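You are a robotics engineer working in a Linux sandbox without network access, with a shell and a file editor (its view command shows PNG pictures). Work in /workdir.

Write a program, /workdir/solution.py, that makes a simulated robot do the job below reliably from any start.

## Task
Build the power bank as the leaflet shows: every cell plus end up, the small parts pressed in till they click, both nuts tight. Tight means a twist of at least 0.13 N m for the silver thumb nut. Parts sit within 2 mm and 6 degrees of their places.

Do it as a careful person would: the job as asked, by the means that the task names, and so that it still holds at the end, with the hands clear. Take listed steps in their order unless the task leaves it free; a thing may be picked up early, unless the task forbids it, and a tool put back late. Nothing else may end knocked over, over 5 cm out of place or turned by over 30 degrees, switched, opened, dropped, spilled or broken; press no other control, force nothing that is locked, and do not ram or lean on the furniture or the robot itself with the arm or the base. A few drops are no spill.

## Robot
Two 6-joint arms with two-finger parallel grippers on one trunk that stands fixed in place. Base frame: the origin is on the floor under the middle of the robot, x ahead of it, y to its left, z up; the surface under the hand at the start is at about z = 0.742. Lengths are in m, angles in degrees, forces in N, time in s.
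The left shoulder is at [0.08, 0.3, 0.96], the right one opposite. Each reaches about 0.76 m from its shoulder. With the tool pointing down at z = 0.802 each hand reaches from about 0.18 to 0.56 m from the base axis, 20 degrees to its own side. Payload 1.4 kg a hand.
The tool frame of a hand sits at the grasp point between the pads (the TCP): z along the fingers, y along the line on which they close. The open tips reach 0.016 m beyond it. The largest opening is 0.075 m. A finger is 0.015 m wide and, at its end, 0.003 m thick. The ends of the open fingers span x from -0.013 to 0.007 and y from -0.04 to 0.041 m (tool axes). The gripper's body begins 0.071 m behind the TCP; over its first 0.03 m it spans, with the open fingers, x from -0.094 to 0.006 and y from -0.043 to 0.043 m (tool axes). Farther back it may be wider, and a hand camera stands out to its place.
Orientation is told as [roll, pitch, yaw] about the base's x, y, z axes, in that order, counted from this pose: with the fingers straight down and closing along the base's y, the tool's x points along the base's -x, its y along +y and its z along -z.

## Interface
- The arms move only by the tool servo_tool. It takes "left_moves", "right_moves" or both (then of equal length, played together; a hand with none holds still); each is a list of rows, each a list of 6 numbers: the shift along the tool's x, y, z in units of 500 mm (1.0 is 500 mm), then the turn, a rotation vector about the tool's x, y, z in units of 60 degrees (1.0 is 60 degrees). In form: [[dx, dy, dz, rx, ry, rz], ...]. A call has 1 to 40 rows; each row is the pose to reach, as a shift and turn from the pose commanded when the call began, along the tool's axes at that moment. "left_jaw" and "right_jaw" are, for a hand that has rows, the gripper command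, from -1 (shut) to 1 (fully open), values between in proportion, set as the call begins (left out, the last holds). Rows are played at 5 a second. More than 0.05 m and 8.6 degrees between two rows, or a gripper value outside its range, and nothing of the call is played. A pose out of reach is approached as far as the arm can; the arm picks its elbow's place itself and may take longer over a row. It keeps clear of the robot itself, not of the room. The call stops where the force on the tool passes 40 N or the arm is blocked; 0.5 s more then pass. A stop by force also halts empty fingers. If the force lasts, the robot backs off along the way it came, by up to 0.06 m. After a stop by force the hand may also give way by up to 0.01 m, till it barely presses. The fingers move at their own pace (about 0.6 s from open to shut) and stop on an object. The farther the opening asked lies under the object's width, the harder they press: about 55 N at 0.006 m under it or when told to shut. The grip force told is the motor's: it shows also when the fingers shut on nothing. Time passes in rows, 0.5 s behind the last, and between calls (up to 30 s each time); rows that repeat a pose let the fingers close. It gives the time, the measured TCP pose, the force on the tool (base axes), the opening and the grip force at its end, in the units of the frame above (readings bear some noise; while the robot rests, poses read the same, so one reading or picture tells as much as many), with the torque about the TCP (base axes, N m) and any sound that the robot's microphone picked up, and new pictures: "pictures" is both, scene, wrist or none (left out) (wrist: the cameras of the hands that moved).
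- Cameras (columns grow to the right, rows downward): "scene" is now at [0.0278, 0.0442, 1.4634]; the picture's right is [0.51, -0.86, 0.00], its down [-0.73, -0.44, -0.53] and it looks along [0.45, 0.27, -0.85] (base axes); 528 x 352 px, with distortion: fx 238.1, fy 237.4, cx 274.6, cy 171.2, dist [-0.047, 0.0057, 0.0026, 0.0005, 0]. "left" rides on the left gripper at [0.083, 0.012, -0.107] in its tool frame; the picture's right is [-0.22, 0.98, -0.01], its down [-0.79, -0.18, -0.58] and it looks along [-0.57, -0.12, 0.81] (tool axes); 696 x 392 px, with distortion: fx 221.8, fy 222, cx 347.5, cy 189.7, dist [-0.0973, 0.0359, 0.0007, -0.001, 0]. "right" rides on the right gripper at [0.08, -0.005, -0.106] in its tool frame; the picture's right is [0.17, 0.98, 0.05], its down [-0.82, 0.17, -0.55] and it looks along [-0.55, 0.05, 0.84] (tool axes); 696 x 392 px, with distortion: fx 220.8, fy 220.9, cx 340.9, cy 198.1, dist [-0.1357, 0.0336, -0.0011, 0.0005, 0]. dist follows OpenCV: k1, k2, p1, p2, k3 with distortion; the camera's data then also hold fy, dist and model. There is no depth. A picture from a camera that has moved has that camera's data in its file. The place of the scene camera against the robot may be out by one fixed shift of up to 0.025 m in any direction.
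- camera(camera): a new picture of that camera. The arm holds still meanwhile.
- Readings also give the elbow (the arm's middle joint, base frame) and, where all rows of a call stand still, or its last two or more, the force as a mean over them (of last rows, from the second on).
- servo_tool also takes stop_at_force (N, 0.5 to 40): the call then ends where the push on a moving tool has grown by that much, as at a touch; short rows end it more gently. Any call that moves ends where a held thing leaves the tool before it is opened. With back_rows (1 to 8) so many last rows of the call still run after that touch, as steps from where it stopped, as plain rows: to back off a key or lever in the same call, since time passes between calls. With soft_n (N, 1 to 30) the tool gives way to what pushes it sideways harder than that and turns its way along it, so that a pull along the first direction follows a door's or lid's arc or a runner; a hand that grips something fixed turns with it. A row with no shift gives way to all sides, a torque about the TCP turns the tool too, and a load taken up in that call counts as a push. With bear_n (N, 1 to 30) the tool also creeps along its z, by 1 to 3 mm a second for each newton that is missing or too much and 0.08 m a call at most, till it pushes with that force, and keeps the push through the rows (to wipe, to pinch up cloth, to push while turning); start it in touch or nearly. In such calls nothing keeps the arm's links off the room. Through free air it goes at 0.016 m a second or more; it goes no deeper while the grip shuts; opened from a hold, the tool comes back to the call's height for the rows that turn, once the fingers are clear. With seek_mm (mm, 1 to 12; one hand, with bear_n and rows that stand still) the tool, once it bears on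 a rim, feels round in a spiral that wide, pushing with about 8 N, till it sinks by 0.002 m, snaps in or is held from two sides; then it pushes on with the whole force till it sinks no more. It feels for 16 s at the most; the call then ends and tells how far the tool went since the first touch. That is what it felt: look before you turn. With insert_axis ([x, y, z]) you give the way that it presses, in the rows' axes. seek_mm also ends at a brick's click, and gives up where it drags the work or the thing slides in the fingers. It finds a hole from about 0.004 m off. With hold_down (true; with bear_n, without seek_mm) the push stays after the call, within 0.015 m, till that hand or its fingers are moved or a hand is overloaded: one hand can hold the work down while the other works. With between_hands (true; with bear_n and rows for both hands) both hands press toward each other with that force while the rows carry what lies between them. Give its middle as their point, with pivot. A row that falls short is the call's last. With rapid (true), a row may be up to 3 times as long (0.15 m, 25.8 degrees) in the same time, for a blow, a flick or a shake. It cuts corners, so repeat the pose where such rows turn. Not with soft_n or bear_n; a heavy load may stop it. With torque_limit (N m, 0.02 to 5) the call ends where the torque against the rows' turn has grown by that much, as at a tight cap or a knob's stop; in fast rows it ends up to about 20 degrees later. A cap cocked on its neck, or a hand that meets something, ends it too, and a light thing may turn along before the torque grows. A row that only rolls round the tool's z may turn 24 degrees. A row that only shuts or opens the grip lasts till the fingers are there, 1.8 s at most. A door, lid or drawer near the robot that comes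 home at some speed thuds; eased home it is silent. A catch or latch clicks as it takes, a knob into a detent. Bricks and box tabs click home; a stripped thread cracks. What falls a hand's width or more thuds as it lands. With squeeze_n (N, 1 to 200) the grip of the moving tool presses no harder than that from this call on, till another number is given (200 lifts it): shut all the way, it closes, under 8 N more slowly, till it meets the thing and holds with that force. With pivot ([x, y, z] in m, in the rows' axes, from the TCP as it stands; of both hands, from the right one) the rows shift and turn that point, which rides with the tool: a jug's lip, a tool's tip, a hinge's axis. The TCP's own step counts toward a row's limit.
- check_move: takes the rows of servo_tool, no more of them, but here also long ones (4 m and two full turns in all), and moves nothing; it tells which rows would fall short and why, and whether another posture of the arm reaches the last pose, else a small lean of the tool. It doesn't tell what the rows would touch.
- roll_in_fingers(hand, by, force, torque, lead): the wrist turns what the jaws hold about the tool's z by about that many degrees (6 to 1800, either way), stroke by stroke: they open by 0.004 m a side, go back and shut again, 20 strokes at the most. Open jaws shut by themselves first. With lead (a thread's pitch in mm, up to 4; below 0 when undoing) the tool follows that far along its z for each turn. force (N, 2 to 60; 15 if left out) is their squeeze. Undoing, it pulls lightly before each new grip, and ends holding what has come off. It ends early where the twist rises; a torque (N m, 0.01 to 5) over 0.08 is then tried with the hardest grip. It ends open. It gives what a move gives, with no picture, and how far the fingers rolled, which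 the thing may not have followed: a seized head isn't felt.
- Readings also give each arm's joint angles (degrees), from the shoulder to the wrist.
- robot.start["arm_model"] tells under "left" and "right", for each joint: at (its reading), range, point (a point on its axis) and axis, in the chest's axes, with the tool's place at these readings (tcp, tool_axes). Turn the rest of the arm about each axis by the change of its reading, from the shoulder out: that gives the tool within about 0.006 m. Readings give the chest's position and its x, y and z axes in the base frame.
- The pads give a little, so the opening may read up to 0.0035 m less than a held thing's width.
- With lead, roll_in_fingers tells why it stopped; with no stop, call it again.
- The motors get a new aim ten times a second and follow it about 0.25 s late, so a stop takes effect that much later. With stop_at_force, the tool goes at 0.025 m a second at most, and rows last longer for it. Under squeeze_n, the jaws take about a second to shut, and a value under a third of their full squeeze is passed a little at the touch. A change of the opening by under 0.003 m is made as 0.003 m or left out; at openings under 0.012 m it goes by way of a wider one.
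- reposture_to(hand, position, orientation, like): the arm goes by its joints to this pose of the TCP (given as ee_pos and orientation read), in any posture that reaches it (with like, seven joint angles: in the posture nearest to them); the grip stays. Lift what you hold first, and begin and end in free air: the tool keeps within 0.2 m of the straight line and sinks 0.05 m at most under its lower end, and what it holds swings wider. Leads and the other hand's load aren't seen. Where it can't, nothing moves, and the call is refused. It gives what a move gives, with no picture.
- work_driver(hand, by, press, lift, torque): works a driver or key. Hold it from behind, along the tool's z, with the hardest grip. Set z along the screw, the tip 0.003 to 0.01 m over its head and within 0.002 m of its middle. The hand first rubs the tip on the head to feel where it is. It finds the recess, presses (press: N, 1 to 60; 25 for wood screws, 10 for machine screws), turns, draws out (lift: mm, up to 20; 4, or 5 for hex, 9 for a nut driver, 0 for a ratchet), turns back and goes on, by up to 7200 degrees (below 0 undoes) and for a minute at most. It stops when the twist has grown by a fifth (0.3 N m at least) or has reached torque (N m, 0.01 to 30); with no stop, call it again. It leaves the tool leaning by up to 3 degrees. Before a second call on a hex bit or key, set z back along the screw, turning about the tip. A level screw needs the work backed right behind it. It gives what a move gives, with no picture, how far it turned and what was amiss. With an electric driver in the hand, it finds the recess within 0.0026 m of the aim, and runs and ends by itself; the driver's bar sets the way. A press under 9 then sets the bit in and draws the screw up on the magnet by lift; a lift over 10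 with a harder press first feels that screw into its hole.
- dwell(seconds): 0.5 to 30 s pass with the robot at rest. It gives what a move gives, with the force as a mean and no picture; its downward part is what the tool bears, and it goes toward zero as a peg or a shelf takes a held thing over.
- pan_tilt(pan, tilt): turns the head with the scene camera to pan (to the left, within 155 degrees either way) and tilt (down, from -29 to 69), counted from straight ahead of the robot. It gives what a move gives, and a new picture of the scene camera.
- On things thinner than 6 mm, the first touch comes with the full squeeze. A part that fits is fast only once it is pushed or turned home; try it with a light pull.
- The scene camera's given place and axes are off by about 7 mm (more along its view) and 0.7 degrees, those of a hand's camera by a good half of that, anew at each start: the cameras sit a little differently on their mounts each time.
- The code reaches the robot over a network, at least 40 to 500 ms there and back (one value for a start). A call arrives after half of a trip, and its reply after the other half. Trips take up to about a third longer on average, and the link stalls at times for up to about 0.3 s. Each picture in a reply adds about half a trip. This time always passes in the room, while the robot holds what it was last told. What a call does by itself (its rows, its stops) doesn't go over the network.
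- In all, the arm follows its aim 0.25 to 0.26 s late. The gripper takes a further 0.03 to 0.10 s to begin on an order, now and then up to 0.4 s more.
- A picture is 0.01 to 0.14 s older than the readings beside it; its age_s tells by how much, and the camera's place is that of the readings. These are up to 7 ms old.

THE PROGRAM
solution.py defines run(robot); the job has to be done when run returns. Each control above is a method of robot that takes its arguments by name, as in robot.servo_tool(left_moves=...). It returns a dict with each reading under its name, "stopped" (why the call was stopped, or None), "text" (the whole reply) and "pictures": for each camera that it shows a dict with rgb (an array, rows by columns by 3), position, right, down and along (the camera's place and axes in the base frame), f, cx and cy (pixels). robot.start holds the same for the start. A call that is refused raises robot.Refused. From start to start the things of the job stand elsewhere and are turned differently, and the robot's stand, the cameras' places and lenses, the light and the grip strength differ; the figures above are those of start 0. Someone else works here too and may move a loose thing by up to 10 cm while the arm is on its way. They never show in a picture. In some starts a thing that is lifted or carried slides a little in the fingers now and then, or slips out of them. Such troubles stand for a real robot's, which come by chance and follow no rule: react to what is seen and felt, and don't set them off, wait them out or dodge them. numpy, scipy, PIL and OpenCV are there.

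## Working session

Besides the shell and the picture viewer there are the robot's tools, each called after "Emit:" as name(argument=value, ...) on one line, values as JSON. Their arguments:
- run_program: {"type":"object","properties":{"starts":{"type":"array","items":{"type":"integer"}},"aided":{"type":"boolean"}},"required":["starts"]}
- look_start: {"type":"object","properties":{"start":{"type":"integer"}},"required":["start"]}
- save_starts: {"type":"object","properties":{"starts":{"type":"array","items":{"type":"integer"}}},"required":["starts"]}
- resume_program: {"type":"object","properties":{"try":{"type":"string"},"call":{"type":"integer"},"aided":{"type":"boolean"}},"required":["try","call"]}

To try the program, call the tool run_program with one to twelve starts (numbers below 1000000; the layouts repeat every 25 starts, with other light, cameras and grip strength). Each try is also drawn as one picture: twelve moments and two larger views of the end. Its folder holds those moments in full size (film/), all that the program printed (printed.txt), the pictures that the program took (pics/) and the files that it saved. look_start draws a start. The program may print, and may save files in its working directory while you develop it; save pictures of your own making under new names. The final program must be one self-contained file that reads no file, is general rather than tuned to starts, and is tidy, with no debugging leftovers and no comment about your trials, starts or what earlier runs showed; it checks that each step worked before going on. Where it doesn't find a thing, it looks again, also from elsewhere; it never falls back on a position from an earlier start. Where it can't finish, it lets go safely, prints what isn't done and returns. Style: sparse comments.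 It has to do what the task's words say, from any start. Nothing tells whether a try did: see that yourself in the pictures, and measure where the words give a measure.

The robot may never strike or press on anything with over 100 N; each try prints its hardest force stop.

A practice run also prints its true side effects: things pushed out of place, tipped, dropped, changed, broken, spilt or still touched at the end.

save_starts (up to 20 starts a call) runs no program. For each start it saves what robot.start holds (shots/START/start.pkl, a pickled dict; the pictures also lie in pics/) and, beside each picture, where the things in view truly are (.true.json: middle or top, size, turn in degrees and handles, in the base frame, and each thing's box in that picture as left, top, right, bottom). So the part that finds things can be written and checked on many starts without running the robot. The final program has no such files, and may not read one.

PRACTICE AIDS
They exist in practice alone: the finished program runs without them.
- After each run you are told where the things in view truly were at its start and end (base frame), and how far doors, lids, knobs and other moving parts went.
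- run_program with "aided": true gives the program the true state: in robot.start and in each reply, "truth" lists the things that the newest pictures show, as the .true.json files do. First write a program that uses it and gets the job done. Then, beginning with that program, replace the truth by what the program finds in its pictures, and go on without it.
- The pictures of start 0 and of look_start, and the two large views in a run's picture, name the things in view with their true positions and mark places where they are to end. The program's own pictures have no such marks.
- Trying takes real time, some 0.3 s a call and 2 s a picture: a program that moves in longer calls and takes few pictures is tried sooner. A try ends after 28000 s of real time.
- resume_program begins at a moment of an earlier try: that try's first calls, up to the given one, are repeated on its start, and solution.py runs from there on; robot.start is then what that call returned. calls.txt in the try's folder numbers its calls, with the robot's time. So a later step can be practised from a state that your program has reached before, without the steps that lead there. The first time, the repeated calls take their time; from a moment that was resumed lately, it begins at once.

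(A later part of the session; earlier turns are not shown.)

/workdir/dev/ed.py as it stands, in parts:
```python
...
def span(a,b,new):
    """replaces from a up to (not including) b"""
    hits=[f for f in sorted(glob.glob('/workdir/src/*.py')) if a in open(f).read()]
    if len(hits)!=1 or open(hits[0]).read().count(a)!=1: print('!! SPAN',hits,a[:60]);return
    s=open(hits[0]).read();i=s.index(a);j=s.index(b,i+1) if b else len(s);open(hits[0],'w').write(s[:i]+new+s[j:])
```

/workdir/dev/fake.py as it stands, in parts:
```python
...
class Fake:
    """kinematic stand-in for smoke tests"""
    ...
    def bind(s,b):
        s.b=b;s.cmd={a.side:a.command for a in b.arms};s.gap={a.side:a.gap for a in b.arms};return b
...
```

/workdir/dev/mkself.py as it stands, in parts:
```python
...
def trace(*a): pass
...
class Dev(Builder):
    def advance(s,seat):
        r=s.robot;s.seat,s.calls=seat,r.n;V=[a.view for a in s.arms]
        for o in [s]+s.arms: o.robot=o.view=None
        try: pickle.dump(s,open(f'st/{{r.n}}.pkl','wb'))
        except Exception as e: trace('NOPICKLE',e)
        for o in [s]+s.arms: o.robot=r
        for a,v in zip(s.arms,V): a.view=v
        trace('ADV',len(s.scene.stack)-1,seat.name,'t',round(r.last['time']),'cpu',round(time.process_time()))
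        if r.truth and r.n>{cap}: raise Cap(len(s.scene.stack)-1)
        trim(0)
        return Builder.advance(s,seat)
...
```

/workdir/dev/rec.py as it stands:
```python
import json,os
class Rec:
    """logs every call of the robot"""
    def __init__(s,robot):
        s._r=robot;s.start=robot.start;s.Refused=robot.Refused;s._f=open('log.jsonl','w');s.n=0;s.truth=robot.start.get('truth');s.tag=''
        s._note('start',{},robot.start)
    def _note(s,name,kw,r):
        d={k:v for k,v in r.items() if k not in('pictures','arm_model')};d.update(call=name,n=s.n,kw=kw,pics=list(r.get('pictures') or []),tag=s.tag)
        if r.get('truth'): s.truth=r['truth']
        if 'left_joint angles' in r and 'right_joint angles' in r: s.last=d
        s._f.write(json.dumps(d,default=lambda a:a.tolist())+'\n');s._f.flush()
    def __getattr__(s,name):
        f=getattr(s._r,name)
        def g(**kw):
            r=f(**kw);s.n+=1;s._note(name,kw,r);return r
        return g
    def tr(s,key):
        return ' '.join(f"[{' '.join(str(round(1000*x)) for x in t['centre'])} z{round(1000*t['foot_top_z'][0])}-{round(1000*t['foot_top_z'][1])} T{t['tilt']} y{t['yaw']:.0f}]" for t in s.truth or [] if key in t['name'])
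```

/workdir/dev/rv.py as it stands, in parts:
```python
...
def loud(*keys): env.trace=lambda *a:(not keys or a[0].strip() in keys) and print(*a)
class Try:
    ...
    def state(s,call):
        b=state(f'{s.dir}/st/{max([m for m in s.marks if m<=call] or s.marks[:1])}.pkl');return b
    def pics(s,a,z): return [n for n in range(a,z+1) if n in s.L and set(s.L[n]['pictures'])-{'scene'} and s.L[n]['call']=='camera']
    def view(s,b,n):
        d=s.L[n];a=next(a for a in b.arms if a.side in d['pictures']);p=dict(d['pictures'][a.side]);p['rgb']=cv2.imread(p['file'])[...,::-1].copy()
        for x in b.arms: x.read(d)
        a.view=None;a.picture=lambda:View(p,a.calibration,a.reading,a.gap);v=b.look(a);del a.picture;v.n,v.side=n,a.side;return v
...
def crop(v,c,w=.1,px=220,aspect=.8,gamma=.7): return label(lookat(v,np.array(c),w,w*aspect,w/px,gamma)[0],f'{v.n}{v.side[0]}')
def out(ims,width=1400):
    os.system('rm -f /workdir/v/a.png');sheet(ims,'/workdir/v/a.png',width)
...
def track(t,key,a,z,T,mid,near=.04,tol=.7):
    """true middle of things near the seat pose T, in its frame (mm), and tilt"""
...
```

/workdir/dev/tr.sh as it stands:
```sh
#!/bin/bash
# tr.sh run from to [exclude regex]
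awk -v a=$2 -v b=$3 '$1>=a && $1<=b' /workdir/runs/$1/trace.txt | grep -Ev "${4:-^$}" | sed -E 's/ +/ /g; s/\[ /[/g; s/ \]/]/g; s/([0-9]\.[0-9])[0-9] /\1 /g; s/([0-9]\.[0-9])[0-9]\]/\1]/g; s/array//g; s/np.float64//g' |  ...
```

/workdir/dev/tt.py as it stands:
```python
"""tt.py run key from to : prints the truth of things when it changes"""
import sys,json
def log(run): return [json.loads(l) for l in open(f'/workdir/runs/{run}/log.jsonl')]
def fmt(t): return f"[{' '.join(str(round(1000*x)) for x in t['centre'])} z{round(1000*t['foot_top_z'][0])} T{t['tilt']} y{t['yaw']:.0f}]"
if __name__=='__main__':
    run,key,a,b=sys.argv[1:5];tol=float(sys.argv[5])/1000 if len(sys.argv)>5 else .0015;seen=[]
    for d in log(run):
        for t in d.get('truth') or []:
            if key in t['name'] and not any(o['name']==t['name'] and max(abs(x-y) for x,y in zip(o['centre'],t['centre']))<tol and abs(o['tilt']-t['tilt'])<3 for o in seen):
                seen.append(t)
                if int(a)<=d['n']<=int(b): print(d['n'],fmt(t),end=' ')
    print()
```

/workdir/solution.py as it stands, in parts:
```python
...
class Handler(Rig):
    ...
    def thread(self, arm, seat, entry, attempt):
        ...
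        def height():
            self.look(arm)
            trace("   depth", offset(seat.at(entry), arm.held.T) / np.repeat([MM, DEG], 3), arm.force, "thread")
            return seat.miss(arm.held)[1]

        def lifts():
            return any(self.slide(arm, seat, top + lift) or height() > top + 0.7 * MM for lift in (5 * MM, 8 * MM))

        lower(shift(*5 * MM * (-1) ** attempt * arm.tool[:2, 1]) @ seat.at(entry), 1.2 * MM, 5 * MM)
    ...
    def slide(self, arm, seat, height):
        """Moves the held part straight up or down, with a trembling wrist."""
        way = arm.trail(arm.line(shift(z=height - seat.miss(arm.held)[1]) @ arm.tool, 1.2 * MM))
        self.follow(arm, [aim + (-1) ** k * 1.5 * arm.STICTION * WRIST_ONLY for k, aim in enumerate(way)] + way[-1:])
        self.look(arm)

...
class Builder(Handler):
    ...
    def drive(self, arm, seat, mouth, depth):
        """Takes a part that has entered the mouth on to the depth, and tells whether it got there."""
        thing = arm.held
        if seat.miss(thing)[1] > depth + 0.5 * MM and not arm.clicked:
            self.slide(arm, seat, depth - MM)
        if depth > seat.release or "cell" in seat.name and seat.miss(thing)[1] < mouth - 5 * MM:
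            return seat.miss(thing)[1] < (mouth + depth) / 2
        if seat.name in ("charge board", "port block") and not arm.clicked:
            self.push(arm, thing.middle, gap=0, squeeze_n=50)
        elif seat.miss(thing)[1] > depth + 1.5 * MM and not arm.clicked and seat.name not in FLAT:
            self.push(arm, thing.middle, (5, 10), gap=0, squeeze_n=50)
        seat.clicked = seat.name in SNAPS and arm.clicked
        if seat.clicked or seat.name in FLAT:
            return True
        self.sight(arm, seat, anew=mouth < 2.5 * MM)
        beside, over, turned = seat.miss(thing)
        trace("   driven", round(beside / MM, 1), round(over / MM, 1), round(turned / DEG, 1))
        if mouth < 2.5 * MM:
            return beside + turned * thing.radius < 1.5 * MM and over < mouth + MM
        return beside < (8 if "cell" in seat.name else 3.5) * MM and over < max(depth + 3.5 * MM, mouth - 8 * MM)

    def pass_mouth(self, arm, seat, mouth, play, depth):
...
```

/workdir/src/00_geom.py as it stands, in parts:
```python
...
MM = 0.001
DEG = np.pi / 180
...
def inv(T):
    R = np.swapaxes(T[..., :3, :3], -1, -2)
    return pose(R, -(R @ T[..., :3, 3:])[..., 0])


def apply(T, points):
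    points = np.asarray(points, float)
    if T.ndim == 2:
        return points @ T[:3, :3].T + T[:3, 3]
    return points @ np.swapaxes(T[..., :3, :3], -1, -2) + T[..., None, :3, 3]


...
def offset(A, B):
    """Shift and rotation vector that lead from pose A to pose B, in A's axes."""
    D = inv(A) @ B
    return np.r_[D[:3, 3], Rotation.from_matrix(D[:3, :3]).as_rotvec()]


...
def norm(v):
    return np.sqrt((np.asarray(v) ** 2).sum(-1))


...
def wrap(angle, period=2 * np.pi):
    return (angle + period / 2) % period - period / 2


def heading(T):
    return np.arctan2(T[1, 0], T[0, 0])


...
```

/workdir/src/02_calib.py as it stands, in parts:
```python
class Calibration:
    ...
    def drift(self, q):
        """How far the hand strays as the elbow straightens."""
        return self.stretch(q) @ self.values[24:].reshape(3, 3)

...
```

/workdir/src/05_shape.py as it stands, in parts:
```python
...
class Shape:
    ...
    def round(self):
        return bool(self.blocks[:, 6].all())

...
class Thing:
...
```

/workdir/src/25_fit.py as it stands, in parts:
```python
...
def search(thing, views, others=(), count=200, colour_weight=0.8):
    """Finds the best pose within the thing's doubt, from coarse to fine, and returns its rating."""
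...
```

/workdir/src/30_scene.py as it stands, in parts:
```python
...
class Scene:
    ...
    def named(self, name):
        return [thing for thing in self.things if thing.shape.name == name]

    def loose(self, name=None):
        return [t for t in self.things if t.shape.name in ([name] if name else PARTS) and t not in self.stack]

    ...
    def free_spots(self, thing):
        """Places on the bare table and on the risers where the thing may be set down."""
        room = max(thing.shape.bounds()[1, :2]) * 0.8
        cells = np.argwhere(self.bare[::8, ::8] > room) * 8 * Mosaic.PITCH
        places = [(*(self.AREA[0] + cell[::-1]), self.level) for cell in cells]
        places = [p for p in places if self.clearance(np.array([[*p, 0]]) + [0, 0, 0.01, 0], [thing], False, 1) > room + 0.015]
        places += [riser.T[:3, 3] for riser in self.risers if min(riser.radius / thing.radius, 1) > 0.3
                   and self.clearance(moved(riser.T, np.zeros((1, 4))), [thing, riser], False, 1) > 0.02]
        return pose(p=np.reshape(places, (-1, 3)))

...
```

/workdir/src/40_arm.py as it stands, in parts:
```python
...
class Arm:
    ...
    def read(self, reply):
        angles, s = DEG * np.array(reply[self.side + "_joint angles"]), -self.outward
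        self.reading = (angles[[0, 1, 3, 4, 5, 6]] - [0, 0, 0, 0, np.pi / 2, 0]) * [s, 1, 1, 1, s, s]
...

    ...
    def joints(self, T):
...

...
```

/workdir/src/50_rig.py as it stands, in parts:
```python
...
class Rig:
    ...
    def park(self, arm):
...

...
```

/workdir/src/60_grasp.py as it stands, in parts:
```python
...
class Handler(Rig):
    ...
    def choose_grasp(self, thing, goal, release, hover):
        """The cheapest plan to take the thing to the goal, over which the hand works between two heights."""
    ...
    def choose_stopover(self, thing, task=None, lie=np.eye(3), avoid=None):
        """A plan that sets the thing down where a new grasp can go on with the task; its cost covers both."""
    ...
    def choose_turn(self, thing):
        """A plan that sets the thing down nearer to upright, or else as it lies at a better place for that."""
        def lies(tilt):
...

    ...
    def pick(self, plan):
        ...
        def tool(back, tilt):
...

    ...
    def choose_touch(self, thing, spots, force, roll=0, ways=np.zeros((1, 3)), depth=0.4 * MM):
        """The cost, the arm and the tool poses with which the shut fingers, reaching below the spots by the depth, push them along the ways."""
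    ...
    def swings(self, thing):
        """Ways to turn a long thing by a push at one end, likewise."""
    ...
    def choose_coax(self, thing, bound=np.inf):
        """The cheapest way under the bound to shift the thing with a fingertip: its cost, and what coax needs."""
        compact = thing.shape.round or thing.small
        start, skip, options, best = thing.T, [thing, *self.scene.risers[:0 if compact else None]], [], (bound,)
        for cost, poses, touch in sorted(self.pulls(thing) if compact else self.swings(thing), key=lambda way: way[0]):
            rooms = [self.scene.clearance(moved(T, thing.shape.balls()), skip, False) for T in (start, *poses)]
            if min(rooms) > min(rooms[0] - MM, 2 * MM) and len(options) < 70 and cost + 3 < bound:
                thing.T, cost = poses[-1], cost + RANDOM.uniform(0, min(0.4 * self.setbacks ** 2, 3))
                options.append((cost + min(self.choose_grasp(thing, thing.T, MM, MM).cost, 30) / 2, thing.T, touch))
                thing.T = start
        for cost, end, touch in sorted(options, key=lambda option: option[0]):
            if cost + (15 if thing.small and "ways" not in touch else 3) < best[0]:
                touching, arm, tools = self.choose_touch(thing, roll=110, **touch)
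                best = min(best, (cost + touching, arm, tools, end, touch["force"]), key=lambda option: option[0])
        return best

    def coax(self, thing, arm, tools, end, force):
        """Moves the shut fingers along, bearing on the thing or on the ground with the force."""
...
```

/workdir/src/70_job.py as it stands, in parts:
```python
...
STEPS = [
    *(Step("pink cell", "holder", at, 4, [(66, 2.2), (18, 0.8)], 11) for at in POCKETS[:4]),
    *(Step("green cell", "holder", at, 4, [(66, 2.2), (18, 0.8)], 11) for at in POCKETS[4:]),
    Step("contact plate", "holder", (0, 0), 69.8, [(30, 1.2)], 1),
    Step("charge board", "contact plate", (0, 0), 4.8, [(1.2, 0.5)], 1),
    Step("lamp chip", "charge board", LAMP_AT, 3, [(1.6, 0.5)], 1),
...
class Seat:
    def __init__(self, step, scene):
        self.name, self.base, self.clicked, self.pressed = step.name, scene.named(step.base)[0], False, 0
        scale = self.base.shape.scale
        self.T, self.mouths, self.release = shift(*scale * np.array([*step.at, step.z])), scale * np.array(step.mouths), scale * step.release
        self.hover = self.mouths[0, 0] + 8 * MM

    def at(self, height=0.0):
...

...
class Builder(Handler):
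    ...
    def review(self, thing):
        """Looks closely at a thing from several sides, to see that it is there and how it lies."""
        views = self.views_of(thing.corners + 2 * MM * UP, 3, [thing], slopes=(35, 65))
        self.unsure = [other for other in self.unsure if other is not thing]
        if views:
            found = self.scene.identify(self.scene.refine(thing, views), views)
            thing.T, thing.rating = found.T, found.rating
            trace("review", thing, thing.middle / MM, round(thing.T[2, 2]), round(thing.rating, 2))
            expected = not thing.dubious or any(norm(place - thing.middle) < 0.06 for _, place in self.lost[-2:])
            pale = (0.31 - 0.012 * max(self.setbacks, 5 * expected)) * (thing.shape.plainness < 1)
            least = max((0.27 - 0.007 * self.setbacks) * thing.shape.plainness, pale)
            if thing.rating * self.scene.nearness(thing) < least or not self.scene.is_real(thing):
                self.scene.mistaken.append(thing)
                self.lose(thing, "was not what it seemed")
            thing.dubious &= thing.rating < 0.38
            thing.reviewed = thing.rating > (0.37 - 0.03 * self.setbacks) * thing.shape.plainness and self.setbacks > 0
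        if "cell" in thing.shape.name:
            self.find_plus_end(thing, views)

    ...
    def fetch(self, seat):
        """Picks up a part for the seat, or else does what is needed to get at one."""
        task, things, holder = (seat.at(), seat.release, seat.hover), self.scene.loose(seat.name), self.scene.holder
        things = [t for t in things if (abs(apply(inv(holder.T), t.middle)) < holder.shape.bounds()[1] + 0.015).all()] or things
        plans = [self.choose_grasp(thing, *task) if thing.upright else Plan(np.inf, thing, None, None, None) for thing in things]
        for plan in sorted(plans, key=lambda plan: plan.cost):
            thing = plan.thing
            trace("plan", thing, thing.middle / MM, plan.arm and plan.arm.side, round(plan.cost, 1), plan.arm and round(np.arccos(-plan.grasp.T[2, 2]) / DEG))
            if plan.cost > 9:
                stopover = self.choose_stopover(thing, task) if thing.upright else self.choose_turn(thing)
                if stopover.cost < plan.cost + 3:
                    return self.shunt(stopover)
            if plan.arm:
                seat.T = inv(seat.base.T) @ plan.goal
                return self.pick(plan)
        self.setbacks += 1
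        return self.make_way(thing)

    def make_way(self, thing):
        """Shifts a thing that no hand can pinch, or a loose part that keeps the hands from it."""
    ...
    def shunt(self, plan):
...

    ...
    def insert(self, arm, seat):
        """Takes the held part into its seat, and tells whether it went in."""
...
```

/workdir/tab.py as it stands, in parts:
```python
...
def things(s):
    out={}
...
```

View /workdir/v/a.png

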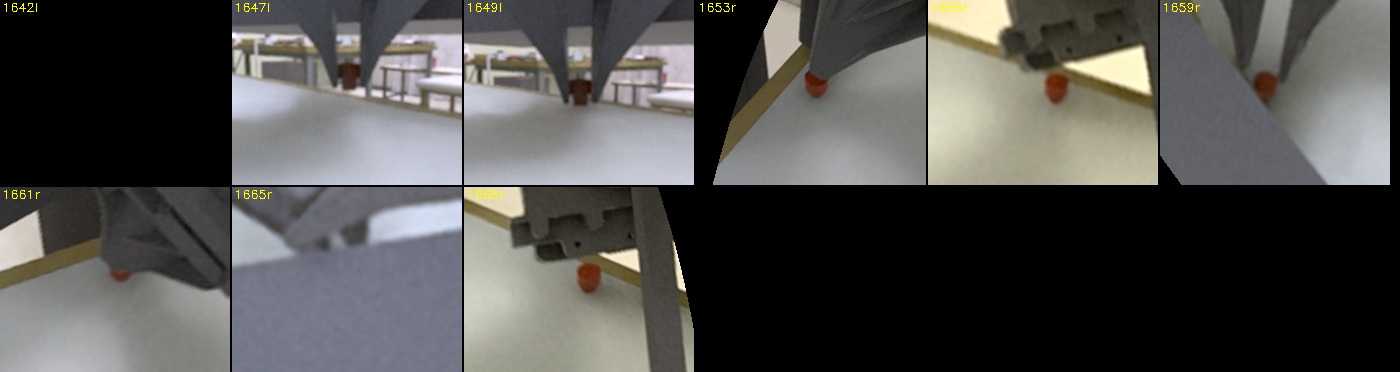

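```bash
cd /workdir && cat > /tmp/tp.py <<'E'
from rv import *
import re
runs=[os.path.basename(d) for d in sorted(glob.glob('/workdir/runs/05[1235]_*')+glob.glob('/workdir/runs/049_*')) if glob.glob(d+'/st/*')]
seen={}
for r in runs[::-1]: seen.setdefault(int(r.split('start')[1])%25,[]).append(r)
def d(p): return '%s %.1f el%d tw%d'%(p.arm.side[0],p.cost,p.arm.joints(p.thing.T@p.grasp.approach)[2]/DEG,round(norm(offset(p.grasp.T,p.grasp.approach)[3:])/DEG)) if p.arm else 'none'
for lay in sorted(seen)[int(sys.argv[1])::2]:
    r=seen[lay][0];f=min(glob.glob(f'/workdir/runs/{r}/st/*'),key=lambda f:int(os.path.basename(f)[:-4]));b=state(f);b.setbacks=0
    if not b.scene.loose('top plate') or len(b.scene.stack)>1: continue
    th=b.scene.loose('top plate')[0];p0=b.choose_grasp(th,th.T,MM,MM)
    g=Thing(b.scene.shapes['sleeve'],Seat(STEPS[12],b.scene).at());b.scene.things.append(g);p1=b.choose_grasp(th,th.T,MM,MM)
    H=[]
    for q in seen[lay]:
        L=open(f'/workdir/runs/{q}/trace.txt').read();m=re.search(r'ADV 13 .*?(depth|$)',L,re.S)
        H.append(''.join(w[0] for w in re.findall(r'\d+ (coax|shunt|TROUBLE)',m.group(0))) if m else '?')
    print(lay,r[:3]+'.'+r[9:],'|',d(p0),'|',d(p1),'|',H)
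E
(dev/r 0 < /tmp/tp.py > /tmp/o0 2>&1 & dev/r 1 < /tmp/tp.py > /tmp/o1 2>&1; wait); sort -n /tmp/o0 /tmp/o1
```

```text
0 053.300 | l 1.4 el60 tw0 | l 1.4 el60 tw0 | ['', '']
1 055.426 | l 0.8 el65 tw0 | l 1.7 el50 tw0 | ['', '?']
2 055.402 | l 9.2 el29 tw0 | l 9.2 el29 tw0 | ['s']
3 053.303 | none | none | ['']
4 055.429 | none | none | ['cccTcsTTTsTsTsT', 's', '?']
5 055.405 | none | none | ['?', '']
6 053.306 | none | none | ['s', 'sT']
7 055.432 | none | none | ['T', '']
9 055.434 | r 2.5 el44 tw0 | r 2.5 el44 tw0 | ['sT', 'sTs', 'sTs']
10 055.410 | none | none | ['s', 's']
12 055.412 | none | none | ['sT', '?', 'sTsTsT']
13 055.438 | l 3.2 el47 tw0 | l 3.2 el47 tw0 | ['']
15 053.315 | r 6.8 el32 tw0 | r 6.8 el32 tw0 | ['sT']
16 055.441 | r 0.8 el79 tw0 | r 3.8 el58 tw0 | ['', '?']
18 055.443 | l 1.6 el46 tw0 | l 1.6 el46 tw0 | ['', '']
19 053.319 | l 1.3 el53 tw0 | l 3.7 el45 tw0 | ['?', '?']
20 053.320 | none | none | ['cs']
21 049.221 | none | none | ['TT']
23 055.423 | none | none | ['csT', 'cs', 'csTTTcTT']
24 049.224 | r 1.5 el61 tw0 | r 4.4 el52 tw0 | ['sT']
```

```bash
cd /workdir && cat > /tmp/tp.py <<'E'
from rv import *
import re
runs=[os.path.basename(d) for d in sorted(glob.glob('/workdir/runs/05[1235]_*')+glob.glob('/workdir/runs/04[89]_*')) if glob.glob(d+'/st/*')]
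def d(p): return '%s %.1f el%d tw%d'%(p.arm.side[0],p.cost,p.arm.joints(p.thing.T@p.grasp.approach)[2]/DEG,round(norm(offset(p.grasp.T,p.grasp.approach)[3:])/DEG)) if p.arm else 'none'
runs=[r for r in runs if int(r.split('start')[1])%25 in (2,3,4,5,6,7,8,10,11,12,14,17,20,21,22,23)]
for r in runs[int(sys.argv[1])::2]:
    lay=int(r.split('start')[1])%25
    f=min(glob.glob(f'/workdir/runs/{r}/st/*'),key=lambda f:int(os.path.basename(f)[:-4]));b=state(f);b.setbacks=0
    if not b.scene.loose('top plate') or len(b.scene.stack)>1: continue
    th=b.scene.loose('top plate')[0];things=b.scene.things
    g=Thing(b.scene.shapes['sleeve'],Seat(STEPS[12],b.scene).at());b.scene.things=[t for t in things if t.shape.name not in {s.name for s in STEPS[:13]}]+[g];p1=b.choose_grasp(th,th.T,MM,MM)
    o=''
    if p1.cost>8:
        c1=b.choose_coax(th,18)[0];b.scene.things=things;c0=b.choose_coax(th,18)[0];o='late coax %.1f early %.1f'%(c1,c0)
    L=open(f'/workdir/runs/{r}/trace.txt').read();m=re.search(r'ADV 13 .*?(depth|$)',L,re.S)
    H=''.join(w[0] for w in re.findall(r'\d+ (coax|shunt|TROUBLE)',m.group(0))) if m else '?'
    print(lay,r[:3]+'.'+r[9:],'|',d(p1),'|',o,'|',H)
E
(dev/r 0 < /tmp/tp.py > /tmp/o0 2>&1 & dev/r 1 < /tmp/tp.py > /tmp/o1 2>&1; wait); sort -n /tmp/o0 /tmp/o1
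```

```text
2 055.402 | l 2.7 el50 tw0 |  | s
3 053.303 | none | late coax 5.0 early 6.8 | 
4 048.204 | r 11.0 el59 tw12 | late coax 5.2 early 4.2 | ?
4 049.204 | r 7.1 el56 tw12 |  | ?
4 053.304 | r 8.9 el56 tw12 | late coax 4.9 early 4.1 | s
4 055.429 | none | late coax 9.5 early 9.0 | cccTcsTTTsTsTsT
5 048.205 | none | late coax 5.3 early 6.4 | ?
5 049.205 | none | late coax 5.4 early 6.4 | 
5 055.405 | l 9.5 el27 tw0 | late coax 5.4 early 6.3 | ?
6 048.206 | none | late coax 5.3 early 5.7 | TTTTT
6 049.206 | none | late coax 5.1 early 5.6 | sT
6 053.306 | none | late coax 5.3 early 5.2 | s
7 053.307 | none | late coax 6.6 early 7.5 | 
7 055.432 | none | late coax 6.4 early 7.5 | T
10 053.310 | none | late coax 5.5 early 6.9 | s
10 055.410 | none | late coax 5.4 early 6.6 | s
11 048.211 | r 0.6 el76 tw0 |  | 
12 049.212 | none | late coax 8.7 early 8.5 | sTsTsT
12 055.412 | none | late coax 8.6 early 8.5 | sT
14 048.214 | none | late coax 6.2 early 10.9 | T
17 048.217 | r 0.5 el79 tw0 |  | 
20 053.320 | none | late coax 9.7 early 11.2 | cs
21 049.221 | none | late coax 4.5 early 4.4 | TT
22 048.222 | none | late coax 5.5 early 6.7 | 
23 048.223 | none | late coax 8.5 early 18.0 | cs
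23 049.223 | none | late coax 8.3 early 18.0 | csTTTcTT
23 053.323 | none | late coax 8.7 early 18.0 | cs
23 055.423 | none | late coax 8.6 early 10.1 | csT
```

```bash
cd /workdir && cat > /tmp/t1.py <<'E'
from rv import *
t=Try('055.429')
b=t.state(835);th=b.scene.named('top plate')[0];T0=th.T
for sb in (1,3):
  b.setbacks=sb
  for cost,poses,touch in b.swings(th):
    a=round(wrap(heading(poses[-1])-heading(T0))/DEG)
    if a!=-25 or cost>5: continue
    for k in range(3):
        t0=time.time();cl=[];orig=b.clearance
        def cc(*a):
            r=orig(*a);cl.append(r);return r
        b.clearance=cc
        c,arm,tools=b.choose_touch(th,roll=110,**touch);del b.clearance
        print(sb,a,round(c,1),arm and (arm.side,(arm.joints(tools[0])/DEG).round()),len(cl),round(max(cl,default=0)/MM,1),round(time.time()-t0,1))
for a in b.arms: print(a.side,a.residual[:3,3]/MM,a.calibration.drift(a.reading)/MM,a.tool[:3,3])
b0=t.state(0)
for a in b0.arms: print(a.side,a.residual[:3,3]/MM,a.calibration.drift(a.reading)/MM,a.tool[:3,3])
E
dev/r < /tmp/t1.py; sed -n 1,200p src/02_calib.py | grep -n "def drift" -B30 -A12; grep -n "def joint_room" -A8 src/*.py
```

```text
1 -25 5.3 ('right', array([ 14.,  85.,  25.,  26., -18., -46.])) 172 2.0 0.6
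1 -25 4.1 ('right', array([ 15.,  81.,  34.,  20., -16., -47.])) 96 2.0 0.4
1 -25 4.5 ('right', array([ 15.,  83.,  30.,  24., -16., -56.])) 127 2.0 0.5
3 -25 3.7 ('right', array([ 15.,  79.,  39.,  15., -13., -47.])) 45 2.0 0.3
3 -25 inf None 184 2.0 0.7
3 -25 inf None 202 2.0 0.7
left [-1.52 -0.29  0.68] [0. 0. 0.] [0.41 0.01 0.88]
right [-0.6   1.13  1.11] [0. 0. 0.] [ 0.55 -0.08  0.86]
left [0. 0. 0.] [0. 0. 0.] [0.3  0.33 1.  ]
right [0. 0. 0.] [0. 0. 0.] [ 0.23 -0.44  0.99]
5-
6-    PLAY = DEG * np.array([0.12, 0.05, 0.05, 0.08, 0.1, 0.1])
7-    FLOOR = np.diag(np.repeat([0.3 * MM, 0.04 * DEG], 3) ** 2)
8-
9-    def __init__(self, base, mount):
10-        self.base, self.given_mount, self.mount = base, mount, mount
11-        # Per joint: offset, sag per newton metre, backlash. Then the camera's place on its bracket, and the drifts.
12-        self.prior = DEG * np.r_[np.zeros(6), 0, 0.05, 0.05, 0.2, 0.3, 0.3, np.zeros(3), 0.1, 0.08, 0.05, np.zeros(15)]
13-        self.spread = np.r_[DEG * np.r_[np.full(6, 3.0), np.repeat([0.03, 0.2], 3), np.repeat([0.01, 0.1], 3)],
14-                            np.repeat([3.5 * MM, 0.25 * DEG, 5 * MM, 4 * MM, 5 * MM], 3)]
15-        self.values, self.cov = self.prior.copy(), np.diag(self.spread ** 2)
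16-        self.last_lesson, self.white, self.stand = np.zeros(6), np.full(3, 150.0), np.eye(4)
17-
18-    @property
19-    def bracket(self):
20-        """The camera's place at the end of the arm; the mount is its place against the fingers."""
21-        return self.given_mount @ nudge(self.values[18:24])
22-
23-    def causes(self, q):
24-        load = gravity_torque(self.base, q + self.values[:6])
25-        return np.c_[np.eye(6), np.diag(load), np.diag(np.tanh(load / [1, 1, 1, 0.05, 0.05, 0.02]))]
26-
27-    def error(self, q):
28-        return self.causes(q) @ self.values[:18]
29-
30-    @staticmethod
31-    def stretch(q):
32-        slight, strong = (np.maximum(bend - q[..., 2], 0) / (bend - 15 * DEG) for bend in (70 * DEG, 45 * DEG))
33-        return np.stack([slight, strong, slight * (abs(q[..., 0]) - 0.4)], -1)
34-
35:    def drift(self, q):
36-        """How far the hand strays as the elbow straightens."""
37-        return self.stretch(q) @ self.values[24:].reshape(3, 3)
38-
39-    def camera(self, q):
40-        """The camera's pose, its derivative by the values, and its scatter."""
41-        true = q + self.error(q)
42-        T = forward(self.base, true) @ self.bracket
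43-        J = np.kron(np.eye(2), T[:3, :3].T) @ jacobian(self.base, true, T[:3, 3])
44-        G = np.c_[J @ self.causes(q), np.eye(6), np.kron(self.stretch(q), np.eye(6, 3) @ T[:3, :3].T)]
45-        return shift(*self.drift(q)) @ self.stand @ T, G, (J * self.PLAY ** 2) @ J.T + self.FLOOR
src/00_geom.py:161:def joint_room(q):
src/00_geom.py-162-    low, high = DEG * np.array([[-100, -60, 22, -88, -88, -118], [100, 118, 154, 88, 88, 118]])
src/00_geom.py-163-    return (np.minimum(q - low, high - q) * [1, 1, 0.5, 1, 1, 1]).min(-1)
src/00_geom.py-164-
src/00_geom.py-165-
src/00_geom.py-166-def gravity_torque(base, q):
src/00_geom.py-167-    T, P, axes = chain(base, q)
src/00_geom.py-168-    centres = np.array([(P[1] + P[2]) / 2, (P[2] + P[3]) / 2, P[4], P[4] + 0.03 * axes[5],
src/00_geom.py-169-                        apply(T, [-0.035, 0, -0.09])])
```

```bash
cd /workdir && cp -r src /tmp/src_055 && python - <<'E'
import sys;sys.path.insert(0,'dev');from ed import *
span('''        for plan in sorted(plans, key=lambda plan: plan.cost):
            thing = plan.thing''','''        self.setbacks += 1
        return self.make_way(thing)''','''@@@''') if 0 else None
sub('''            if plan.cost > 9:
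                stopover = self.choose_stopover(thing, task) if thing.upright else self.choose_turn(thing)
                if stopover.cost < plan.cost + 3:
                    return self.shunt(stopover)
            if plan.arm:
                seat.T = inv(seat.base.T) @ plan.goal
                return self.pick(plan)
''','''            stopover = self.choose_stopover(thing, task) if thing.upright and plan.cost > 9 else plan
            if not (plan.arm or stopover.arm):
                stopover = self.choose_turn(thing)
            best = stopover if stopover.cost < plan.cost + 3 else plan
            if best.arm:
                seat.far_reaches += best.arm.joints(thing.T @ best.grasp.approach)[2] < 32 * DEG
                coaxing = self.choose_coax(thing, 15)[1:] if seat.far_reaches > 2 else ()
                if coaxing:
                    seat.far_reaches = 0
                    return self.coax(thing, *coaxing)
                if best is not plan:
                    return self.shunt(best)
                seat.T = inv(seat.base.T) @ plan.goal
                return self.pick(plan)
''')
sub('''        self.name, self.base, self.clicked, self.pressed = step.name, scene.named(step.base)[0], False, 0
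''','''        self.name, self.base = step.name, scene.named(step.base)[0]
        self.clicked, self.pressed, self.far_reaches = False, 0, 0
''')
sub('''            if cost + (15 if thing.small and "ways" not in touch else 3) < best[0]:
                touching, arm, tools = self.choose_touch(thing, roll=110, **touch)
                best = min(best, (cost + touching, arm, tools, end, touch["force"]), key=lambda option: option[0])
''','''            for _ in range(1 if compact or cost > 15 else 5):
                if cost + (15 if thing.small and "ways" not in touch else 3) < best[0]:
                    touching, arm, tools = self.choose_touch(thing, roll=110, **touch)
                    best = min(best, (cost + touching, arm, tools, end, touch["force"]), key=lambda option: option[0])
''')
sub('''        places = [(*(self.AREA[0] + cell[::-1]), self.level) for cell in cells]
''','''        places = np.c_[self.AREA[0] + cells[:, ::-1], np.full(len(cells), self.level)]
        places = places[apply(inv(self.holder.T), places)[:, 1] > -0.25]
''')
sub('''        """Looks closely at a thing from several sides, to see that it is there and how it lies."""
''','''        """Looks closely at a thing from several sides, to see that it is there and how it lies."""
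        farther = max(self.arms, key=lambda arm: norm(arm.base - thing.middle))
        if norm(farther.tool[:3, 3] - thing.middle) < 0.08:
            with contextlib.suppress(Trouble):
                self.park(farther)
''')
E
cat > /tmp/t2.py <<'E'
from rv import *
import fake
def mk(run,call):
    r=fake.Fake();t=Try(run);b=state(f'{t.dir}/st/{max(m for m in t.marks if m<=call)}.pkl',r);r.bind(b);b.__class__=Builder;b.setbacks=0
    b.confirm=lambda *a,**k:None;b.gauge=lambda *a,**k:None
    return r,b
loud('plan','coax','make way','gap','shunt')
for run,call,st,far in [('055.405',613,8,0),('055.429',835,13,0),('055.429',953,13,2),('055.434',1629,16,0),('055.405',568,8,0),('055.405',538,8,0)][int(sys.argv[1])::2]:
    r,b=mk(run,call);s=Seat(STEPS[st],b.scene);s.far_reaches=far;t0=time.time();print('==',run,call,apply(inv(b.scene.holder.T),np.array([0,0,.75]))[:2])
    try: b.fetch(s)
    except Trouble as e: print('T',e)
    print(round(time.time()-t0,1))
E
(dev/r 0 < /tmp/t2.py > /tmp/o0 2>&1 & dev/r 1 < /tmp/t2.py > /tmp/o1 2>&1; wait); cat /tmp/o0 /tmp/o1
```

```text
== 055.405 613 [ 0.02 -0.55]
plan contact plate [733.65 -24.63 738.05] None inf None
shunt contact plate right 9.1 [260.13 319.53 734.42] 0.98
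  gap 41.5 41.3
9.4
== 055.429 953 [ 0.08 -0.55]
plan top plate [696.47 -61.19 759.82] None inf None
coax top plate right [-3.18  1.98] 1.2 [ 10.11  79.55  39.36  23.02  -5.   104.69] 40 0.678
6.3
== 055.405 568 [ 0.02 -0.55]
plan contact plate [702.55 -11.1  739.75] None inf None
make way 11.9
coax contact plate right [-6.85  5.14] 1.2 [ 18.78  86.18  37.8    2.41 -18.11 -82.33] 56 0.7
33.7
== 055.429 835 [ 0.08 -0.55]
plan top plate [679.67 -63.52 759.62] None inf None
make way 8.7
coax top plate right [-3.54  1.25] 1.2 [ 15.4   81.15  33.22  20.44 -13.04 -48.06] 48 0.66
20.2
== 055.434 1629 [ 0.1  -0.52]
plan button [333.29 165.48 750.82] None inf None
shunt button left 5.0 [ 240.59 -198.97  748.25] 0.98
  gap 11.5 12.0
3.3
== 055.405 538 [ 0.02 -0.55]
plan contact plate [702.55 -11.1  739.75] None inf None
make way 15.4
shunt charge board left 10.9 [360.   -20.   725.78] 1.0
  gap 47.0 33.8
T the charge board was not caught well
35.6
```

```bash
cd /workdir && W=150 dev/tr.sh 055_start410 222 380 "trim|miss|seen|lies|plan|ADV|press"; dev/r <<'E'
from rv import *
t=Try('055.410');b=t.state(230);s=Seat(STEPS[4],b.scene);sc=s.base.shape.scale;print(sc/MM)
track(t,'green',225,470,s.at(),32.5*sc/MM,.025,1.0)
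for k in range(4): s2=Seat(STEPS[k],b.scene);track(t,'pink',215,240,s2.at(),32.5*sc/MM,.008,1.0)
ims=[]
for n in t.pics(236,382):
    d=t.L[n]
    if 'right' in d['pictures']: ims.append(crop(t.view(b,n),s.at(.03)[:3,3],.1,230,1.0))
out(ims[:12])
E
```

```text
222 gap 16.0 17.0
223 gauge [-0.2 1.2 -0.2 1.1 0.2 0.0] [50] 1.0 None
230 gauge [-2.2 1.2 0.8 0.9 2.0 0.4] [48, 42] 0.7 (([-0.1, -0.1, -0.1]), 0.8, [43, 87], (0.33))
236 depth [0.5 0.3 -2.9 0.2 0.1 -0.2] [-3.6 1.6 -0.1] stir
242 gauge [0.8 -0.0 0.4 -0.2 -0.7 0.1] [51, 42] 0.7 (([-0.0, 0.3, -0.0]), 0.8, [33, 95], (0.38))
254 depth [0.6 0.4 0.3 0.4 0.0 -0.3] [-0.3 -0.6 0.5] stir
257 depth [-0.8 2.3 -1.2 0.6 0.1 -0.1] [1.4 -1.3 -0.7] stir
260 gauge [0.6 -1.0 -0.7 -0.8 -0.6 -0.1] [57, 47] 0.8 (([0.1, -0.4, 0.1]), 0.78, [34, 87], (0.38))
274 depth [-0.1 -0.1 -0.9 -0.1 0.0 0.1] [-1.7 0.7 0.] stir
278 depth [-0.3 3.7 -3.4 0.8 0.3 -0.1] [0. -0.4 0.1] stir
284 gauge [-1.5 -1.8 -0.1 -1.6 1.4 -0.1] [52, 42] 0.8 (([0.1, -0.3, 0.4]), 0.77, [33, 47], (0.29))
290 depth [1.4 0.6 -1.3 0.5 -0.2 -0.1] [-0.3 -0.3 1.9] stir
294 depth [-0.0 1.4 -1.5 0.8 0.5 -0.2] [0.7 0.1 0.8] stir
299 gauge [1.8 -1.4 0.4 -1.6 -1.6 -0.2] [52, 43] 0.8 (([-0.2, 0.1, 0.0]), 0.8, [40, 89], (0.34))
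303 depth [-0.7 0.6 -1.1 0.0 0.1 0.0] [-0.3 0.3 1.2] stir
307 depth [-0.3 5.4 -2.6 1.1 0.4 0.2] [-1. 1.1 -0.1] stir
313 gauge [-1.7 -4.4 -0.5 -4.1 1.4 -0.4] [45, 36] 0.8 (([0.3, -0.2, -0.2]), 0.74, [30, 44], (0.34))
319 depth [0.7 -0.3 -0.7 0.3 0.0 -0.3] [1.3 -0.7 1.] stir
323 depth [0.1 2.4 -2.2 0.8 0.5 -0.3] [0.6 0.4 1.] stir
332 gauge [-0.1 3.9 1.8 3.1 0.2 0.3] [47, 40] 0.7 (([-0.5, 0.2, 0.0]), 0.73, [34, 57], (0.33))
332 driven 9.1 16.7 5.0
335 gauge [0.4 -2.0 0.1 -1.9 -0.5 0.4] [40, 32] 0.6 (([-0.1, 0.1, 0.0]), 0.76, [35, 84], (0.32))
349 depth [-0.1 0.5 -0.4 -0.0 0.0 -0.1] [-3.1 2.1 1.4] stir
353 depth [-0.5 1.0 -0.7 0.1 0.2 0.0] [-1.3 2.1 1.1] stir
359 gauge [-2.0 -7.0 -1.6 -6.4 1.8 0.3] [42, 36] 0.9 (([0.2, -0.1, -0.2]), 0.74, [23, 42], (0.36))
371 depth [-0.1 -0.2 -2.8 -0.3 0.1 0.1] [1.3 -1.2 0.9] stir
378 gauge [0.4 -0.1 -0.6 -0.1 -0.2 -0.2] [41, 33] 0.7 (([-0.3, 0.3, -0.1]), 0.74, [24, 23], (0.36))
378 driven 4.0 13.9 0.8
0.9455849247504078
226[-0.8 -0.9 68.4 T3] 231[2.1 -1.4 62.4 T4] 233[1.3 -0.3 64.4 T3] 235[1.3 -0.2 58.4 T3] 237[1.1 -1.1 19.4 T3] 243[0.3 0.0 16.4 T4] 245[2.6 1.7 22.4 T4] 247[1.9 -2.3 18.4 T3] 249[2.3 -0.3 18.4 T3] 251[1.3 -0.1 18.4 T3] 253[1.3 -0.1 16.4 T3] 255[3.7 2.5 16.4 T4] 256[-0.7 0.2 15.4 T4] 258[-2.0 -1.6 18.4 T4] 261[1.4 0.8 19.4 T3] 263[1.0 -2.1 19.4 T4] 265[2.3 -0.3 20.4 T4] 269[0.1 -1.0 19.4 T3] 271[1.1 -1.1 20.4 T4] 273[1.1 -1.1 16.4 T4] 275[-2.7 0.5 13.4 T4] 276[0.9 4.0 17.4 T4] 277[-1.7 0.3 13.4 T4] 279[-2.8 -0.5 20.4 T4] 285[2.9 -2.4 21.4 T4] 287[2.4 0.7 22.4 T4] 289[2.3 -0.3 16.4 T3] 291[1.6 1.8 24.4 T5] 292[3.6 1.5 16.4 T6] 293[2.1 -1.3 16.4 T6] 295[0.8 -3.1 21.4 T6] 300[1.1 -1.1 20.4 T5] 302[-0.0 -2.0 16.4 T5] 304[0.3 0.0 15.4 T5] 305[0.4 1.0 15.4 T7] 306[-1.7 0.3 15.4 T7] 308[-3.3 -3.5 20.4 T7] 314[4.2 -0.6 20.4 T5] 316[2.1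 -1.3 20.4 T4] 318[2.1 -1.3 17.4 T4] 320[1.0 -2.1 16.4 T3] 321[-0.9 -0.8 15.4 T4] 322[0.3 0.0 16.4 T5] 324[0.6 2.0 16.4 T6] 333[-1.0 -1.8 17.4 T6] 336[1.9 -2.3 19.4 T9] 338[4.1 -1.6 18.4 T9] 340[1.6 -4.2 17.4 T9] 342[4.2 -0.6 19.4 T9] 344[2.8 -3.4 18.4 T9] 348[1.9 -2.3 16.4 T9] 350[1.3 -6.2 20.4 T11] 351[4.4 0.4 18.4 T11] 352[2.8 -3.4 16.4 T11] 354[2.5 -5.4 18.4 T11] 360[2.4 0.7 22.4 T6] 362[2.1 -1.3 21.4 T6] 364[3.4 0.5 20.4 T7] 366[1.0 -2.1 20.4 T6] 368[2.3 -0.3 21.4 T6] 370[2.1 -1.3 16.4 T6] 372[3.6 1.5 16.4 T6] 379[-0.5 1.2 15.4 T13] 424[-4.3 2.5 118.4 T1] 425[-1.3 2.2 69.4 T1] 430[-0.5 1.0 64.4 T1] 432[-0.5 1.1 59.4 T1] 434[1.8 2.7 63.4 T1] 435[-0.8 -0.9 60.4 T1] 437[-0.7 0.1 68.4 T1] 440[1.3 -0.3 65.4 T2] 442[-0.0 -2.1 55.4 T2] 444[-1.0 -1.8 18.4 T2] 447[-0.9 -0.8 17.4 T1] 449[-0.9 -0.8 19.4 T1] 451[1.7 2.8 20.4 T2] 453[0.4 1.0 21.4 T1] 455[-0.9 -0.8 11.4 T1] 457[-0.9 -0.8 7.4 T1] 459[-0.9 -0.8 -0.6 T0]
215[-0.7 -0.4 -0.5 T0]
215[-0.3 -0.6 -0.5 T0]
215[-0.8 0.3 -0.6 T0]
215[-0.4 0.1 -0.6 T0]
```

View /workdir/v/a.png

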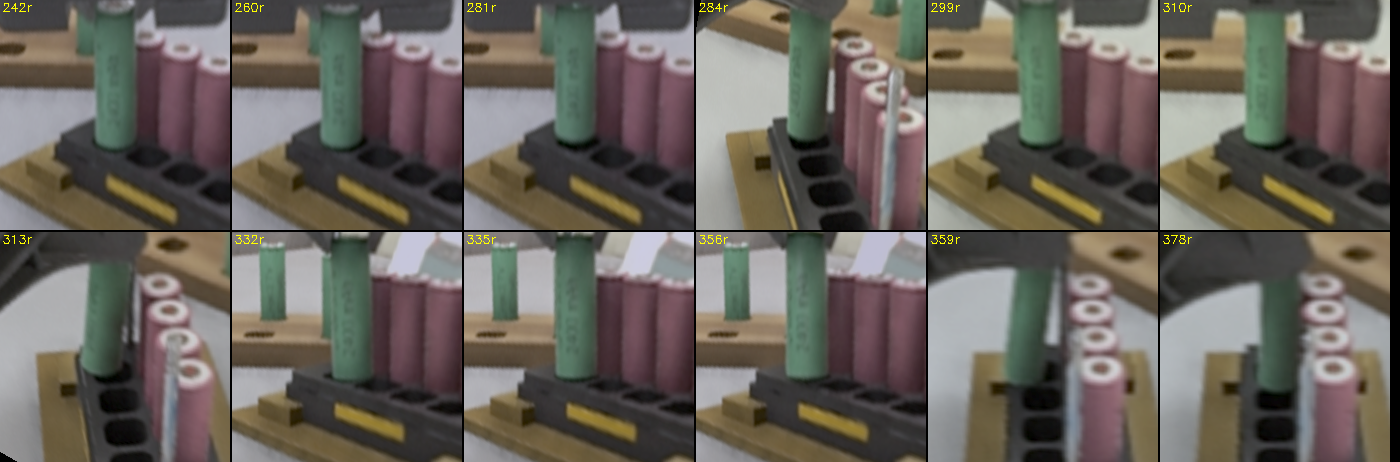

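```bash
cd /workdir && for f in runs/05[35]_*/trace.txt runs/049_*/trace.txt; do awk -v f=$f '/ADV/{st=$3} /driven/ && st<8 && $4>12 {d=$3" "$4" "$5; n=$1} /inspect/ && d && $1-n<8 {print substr(f,6,12),n,d,"->",$0; d=""}' $f; done | sed -E 's/ +/ /g' | cut -c1-130; W=130 dev/tr.sh 055_start443 225 545 "trim|miss|gauge|seen|lies|plan|ADV|sunk"; W=130 dev/tr.sh 055_start438 655 840 "trim|miss|gauge|seen|lies|plan|ADV|sunk"
```

```text
053_start303 618 0.9 12.5 0.7 -> 622 inspect green cell [ 0.03 -0.71 -0.21 -0.6 0.28 0.04] [50, 26, 30] 0.5 0
053_start306 272 3.1 12.1 1.4 -> 276 inspect pink cell [-0.4 -0.3 -0.15 0.02 0.55 1.73] [59, 17, 32] 0.59 0
055_start410 378 4.0 13.9 0.8 -> 382 inspect green cell [ 9.2 0.3 11.2 -12.8 4.1 2.4] [12, 9, 15] 0.15 0
049_start200 418 2.6 12.3 2.2 -> 422 inspect green cell [ 0.7 -0.19 0.22 -0.46 -0.6 0.6 ] [48, 34, 31] 0.48 0
049_start223 537 1.1 12.6 1.3 -> 541 inspect green cell [-0.74 0.31 -0.09 0.08 0.48 0.04] [76, 45, 37] 0.76 0
225 inspect pink cell [0.4 0.2 -0.2 0.1 -0.4 -0.2] [71, 60, 40] 0.7 0
225 shunt pink cell left 5.6 [344.2 6.3 751.7] -0.0
235 gap 16.2 17.2
252 review pink cell [359.1 -18.9 752.4] 0 0.6
252 polarity 2.02
252 shunt pink cell right 3.3 [200. 200. 743.1] 1.0
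260 gap 16.5 17.2
277 review pink cell [197.1 198.4 771.8] 1 0.51
277 polarity 2.76
284 gap 16.2 17.2
286 STOP stopped in row 5 (left hand): the held thing left the tool; the commanded pose is now the measured one 
287 TROUBLE the pink cell slipped out of the fingers 
297 found [(pink cell, 53)]
297 found [(nut, 23), (nut, 15)]
297 found [(nut, 17), (nut, 8)]
307 review pink cell [201.4 194.7 772.2] 1 0.51
307 polarity 5.19
314 gap 16.2 17.2
325 depth [0.9 -0.5 -2.0 -0.3 -0.1 -0.2] [0. -0.4 0.8] stir
328 depth [0.8 -1.0 -3.0 -0.4 -0.0 -0.1] [-0.2 0.8 -0.4] stir
344 depth [-0.9 0.2 -0.9 0.2 0.4 -0.2] [-3.6 1.6 1.6] stir
347 depth [-0.2 0.8 -1.1 0.3 0.4 -0.0] [-0.6 0.7 -0.5] stir
354 depth [-0.8 -0.2 -1.6 -0.2 -0.0 0.2] [0.6 0.1 0.] stir
358 depth [-1.0 1.4 -2.2 0.1 0.3 -0.0] [1.6 -1. 0.2] stir
361 press 5 [-0.1 0. 3.9] 
362 press 10 [-1.2 2.1 10.3] 
365 driven 4.4 14.5 0.4
378 depth [-0.9 -0.9 -0.3 -0.2 0.3 -0.0] [-0.2 0.3 -0.2] stir
382 depth [-2.5 0.2 -2.3 0.2 1.1 0.1] [0.1 -0.4 0.7] stir
395 depth [-0.7 0.4 -2.1 0.1 0.7 -0.1] [-1. 0.1 0.8] stir
398 press 5 [-1.8 2.2 4.8] 
399 press 10 [0.4 -0.9 10.9] 
405 driven 5.3 15.4 3.4
418 depth [-0.1 -0.6 0.2 -0.0 0.2 -0.2] [-0.7 -0.2 1.3] stir
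422 depth [-4.7 1.5 -6.1 -0.3 1.2 0.1] [-0.5 0.4 -0.3] stir
431 depth [0.6 -0.1 -1.6 0.1 0.2 -0.2] [0.4 0.1 1.1] stir
435 depth [-1.0 1.2 -2.3 0.4 0.5 0.1] [-0.4 -0.5 1.3] stir
438 press 5 [-0.6 0.4 4.8] 
439 press 10 [-1.7 2.2 9.9] 
442 driven 2.9 17.4 2.1
457 depth [-1.6 0.3 -1.2 -0.0 0.3 0.1] [-2.8 1.6 2.8] stir
461 depth [-2.6 1.7 -1.6 0.4 0.8 0.2] [0.5 -1.1 1.7] stir
478 depth [-0.4 -0.6 -1.2 0.0 0.4 -0.2] [-2.3 1. 2.3] stir
482 depth [-3.9 2.2 -8.3 0.3 1.2 -0.1] [0.4 0.2 -1.5] stir
500 review pink cell [381.5 154.3 773.0] 1 0.65
500 polarity 6.42
510 gap 16.2 17.2
523 depth [0.7 0.3 -4.0 0.2 -0.4 0.0] [-1.7 -0.3 0.] stir
536 depth [0.4 0.2 -1.6 0.2 -0.0 0.1] [0.4 0. 0.5] stir
539 depth [-0.5 0.6 -3.1 0.1 -0.0 0.1] [1. -0.5 0.3] stir
545 inspect pink cell [-0.1 -0.7 0.1 -0.8 0.6 -0.7] [64, 48, 34] 0.6 0
657 inspect port block [-0.0 0.1 -0.4 0.2 -0.8 -0.2] [59, 57, 47] 0.5 0
666 gap 57.6 57.6
681 depth [1.2 1.4 -5.6 1.0 0.1 0.1] [-1.4 0.6 -0.5] stir
690 depth [0.5 1.1 -3.4 0.5 -0.1 -0.2] [-1.8 -0.4 0.4] stir
706 depth [-1.1 -1.6 1.5 0.1 0.7 -0.0] [-4.5 0.6 3.6] stir
709 depth [-1.2 1.4 0.2 0.4 0.5 -0.4] [3.9 0.3 -1.3] stir
725 depth [-1.1 -1.2 1.9 0.0 0.6 -0.2] [-3.1 0.8 3.7] stir
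729 depth [-5.1 -0.9 1.4 0.3 1.5 -0.4] [-5. 0.5 1.3] stir
747 depth [0.0 1.0 -1.2 0.6 -0.1 -0.0] [-3.8 -0.9 1.] stir
751 depth [-0.6 1.9 -3.3 1.2 0.1 0.1] [-2.5 -1.2 0.4] stir
766 depth [-0.7 -1.5 1.8 -0.2 0.4 -0.1] [-1.6 -0.1 3.6] stir
770 depth [-1.3 2.5 -4.4 0.6 0.7 -0.4] [-3.3 -1.3 -1.4] stir
788 depth [0.3 -1.3 1.2 -0.1 0.3 -0.1] [-1.6 0. -0.1] stir
792 depth [-1.0 -0.6 -0.9 0.4 0.7 -0.2] [-2.4 -0.5 0.9] stir
806 depth [-0.0 1.2 -1.9 0.5 0.2 -0.0] [2.2 -0.6 -0.8] stir
810 depth [-1.8 0.9 -2.3 0.8 0.4 0.0] [-0.2 0.7 1.8] stir
831 depth [-0.7 0.3 -2.8 0.2 0.2 -0.3] [-1.8 0.3 -0.1] stir
834 driven 1.0 1.3 0.2
838 inspect sleeve [-1.2 0.4 1.0 0.2 0.1 -0.1] [49, 52, 44] 0.5 0
```

```bash
cd /workdir && python - <<'E'
import sys;sys.path.insert(0,'dev');from ed import *
sub('''        return beside < (8 if "cell" in seat.name else 3.5) * MM and over < max(depth + 3.5 * MM, mouth - 8 * MM)
''','''        if "cell" in seat.name:
            return beside < 8 * MM and over < mouth - 4.2 * MM
        return beside < 3.5 * MM and over < max(depth + 3.5 * MM, mouth - 8 * MM)
''')
sub('''            return any(self.slide(arm, seat, top + lift) or height() > top + 0.7 * MM for lift in (5 * MM, 8 * MM))
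''','''            for lift in 5 * MM, 8 * MM:
                self.slide(arm, seat, top + lift)
                if height() > top + 0.7 * MM:
                    return True
            return False
''')
E
sed -i 's/if r.truth and r.n>/if r.n>/' dev/mkself.py && python dev/mkself.py 2000 && python dev/build.py && python -c "
import ast;ast.parse(open('solution.py').read())" && grep -c set_printoptions solution.py
```

```text
2821 lines; longest 150 
1
```

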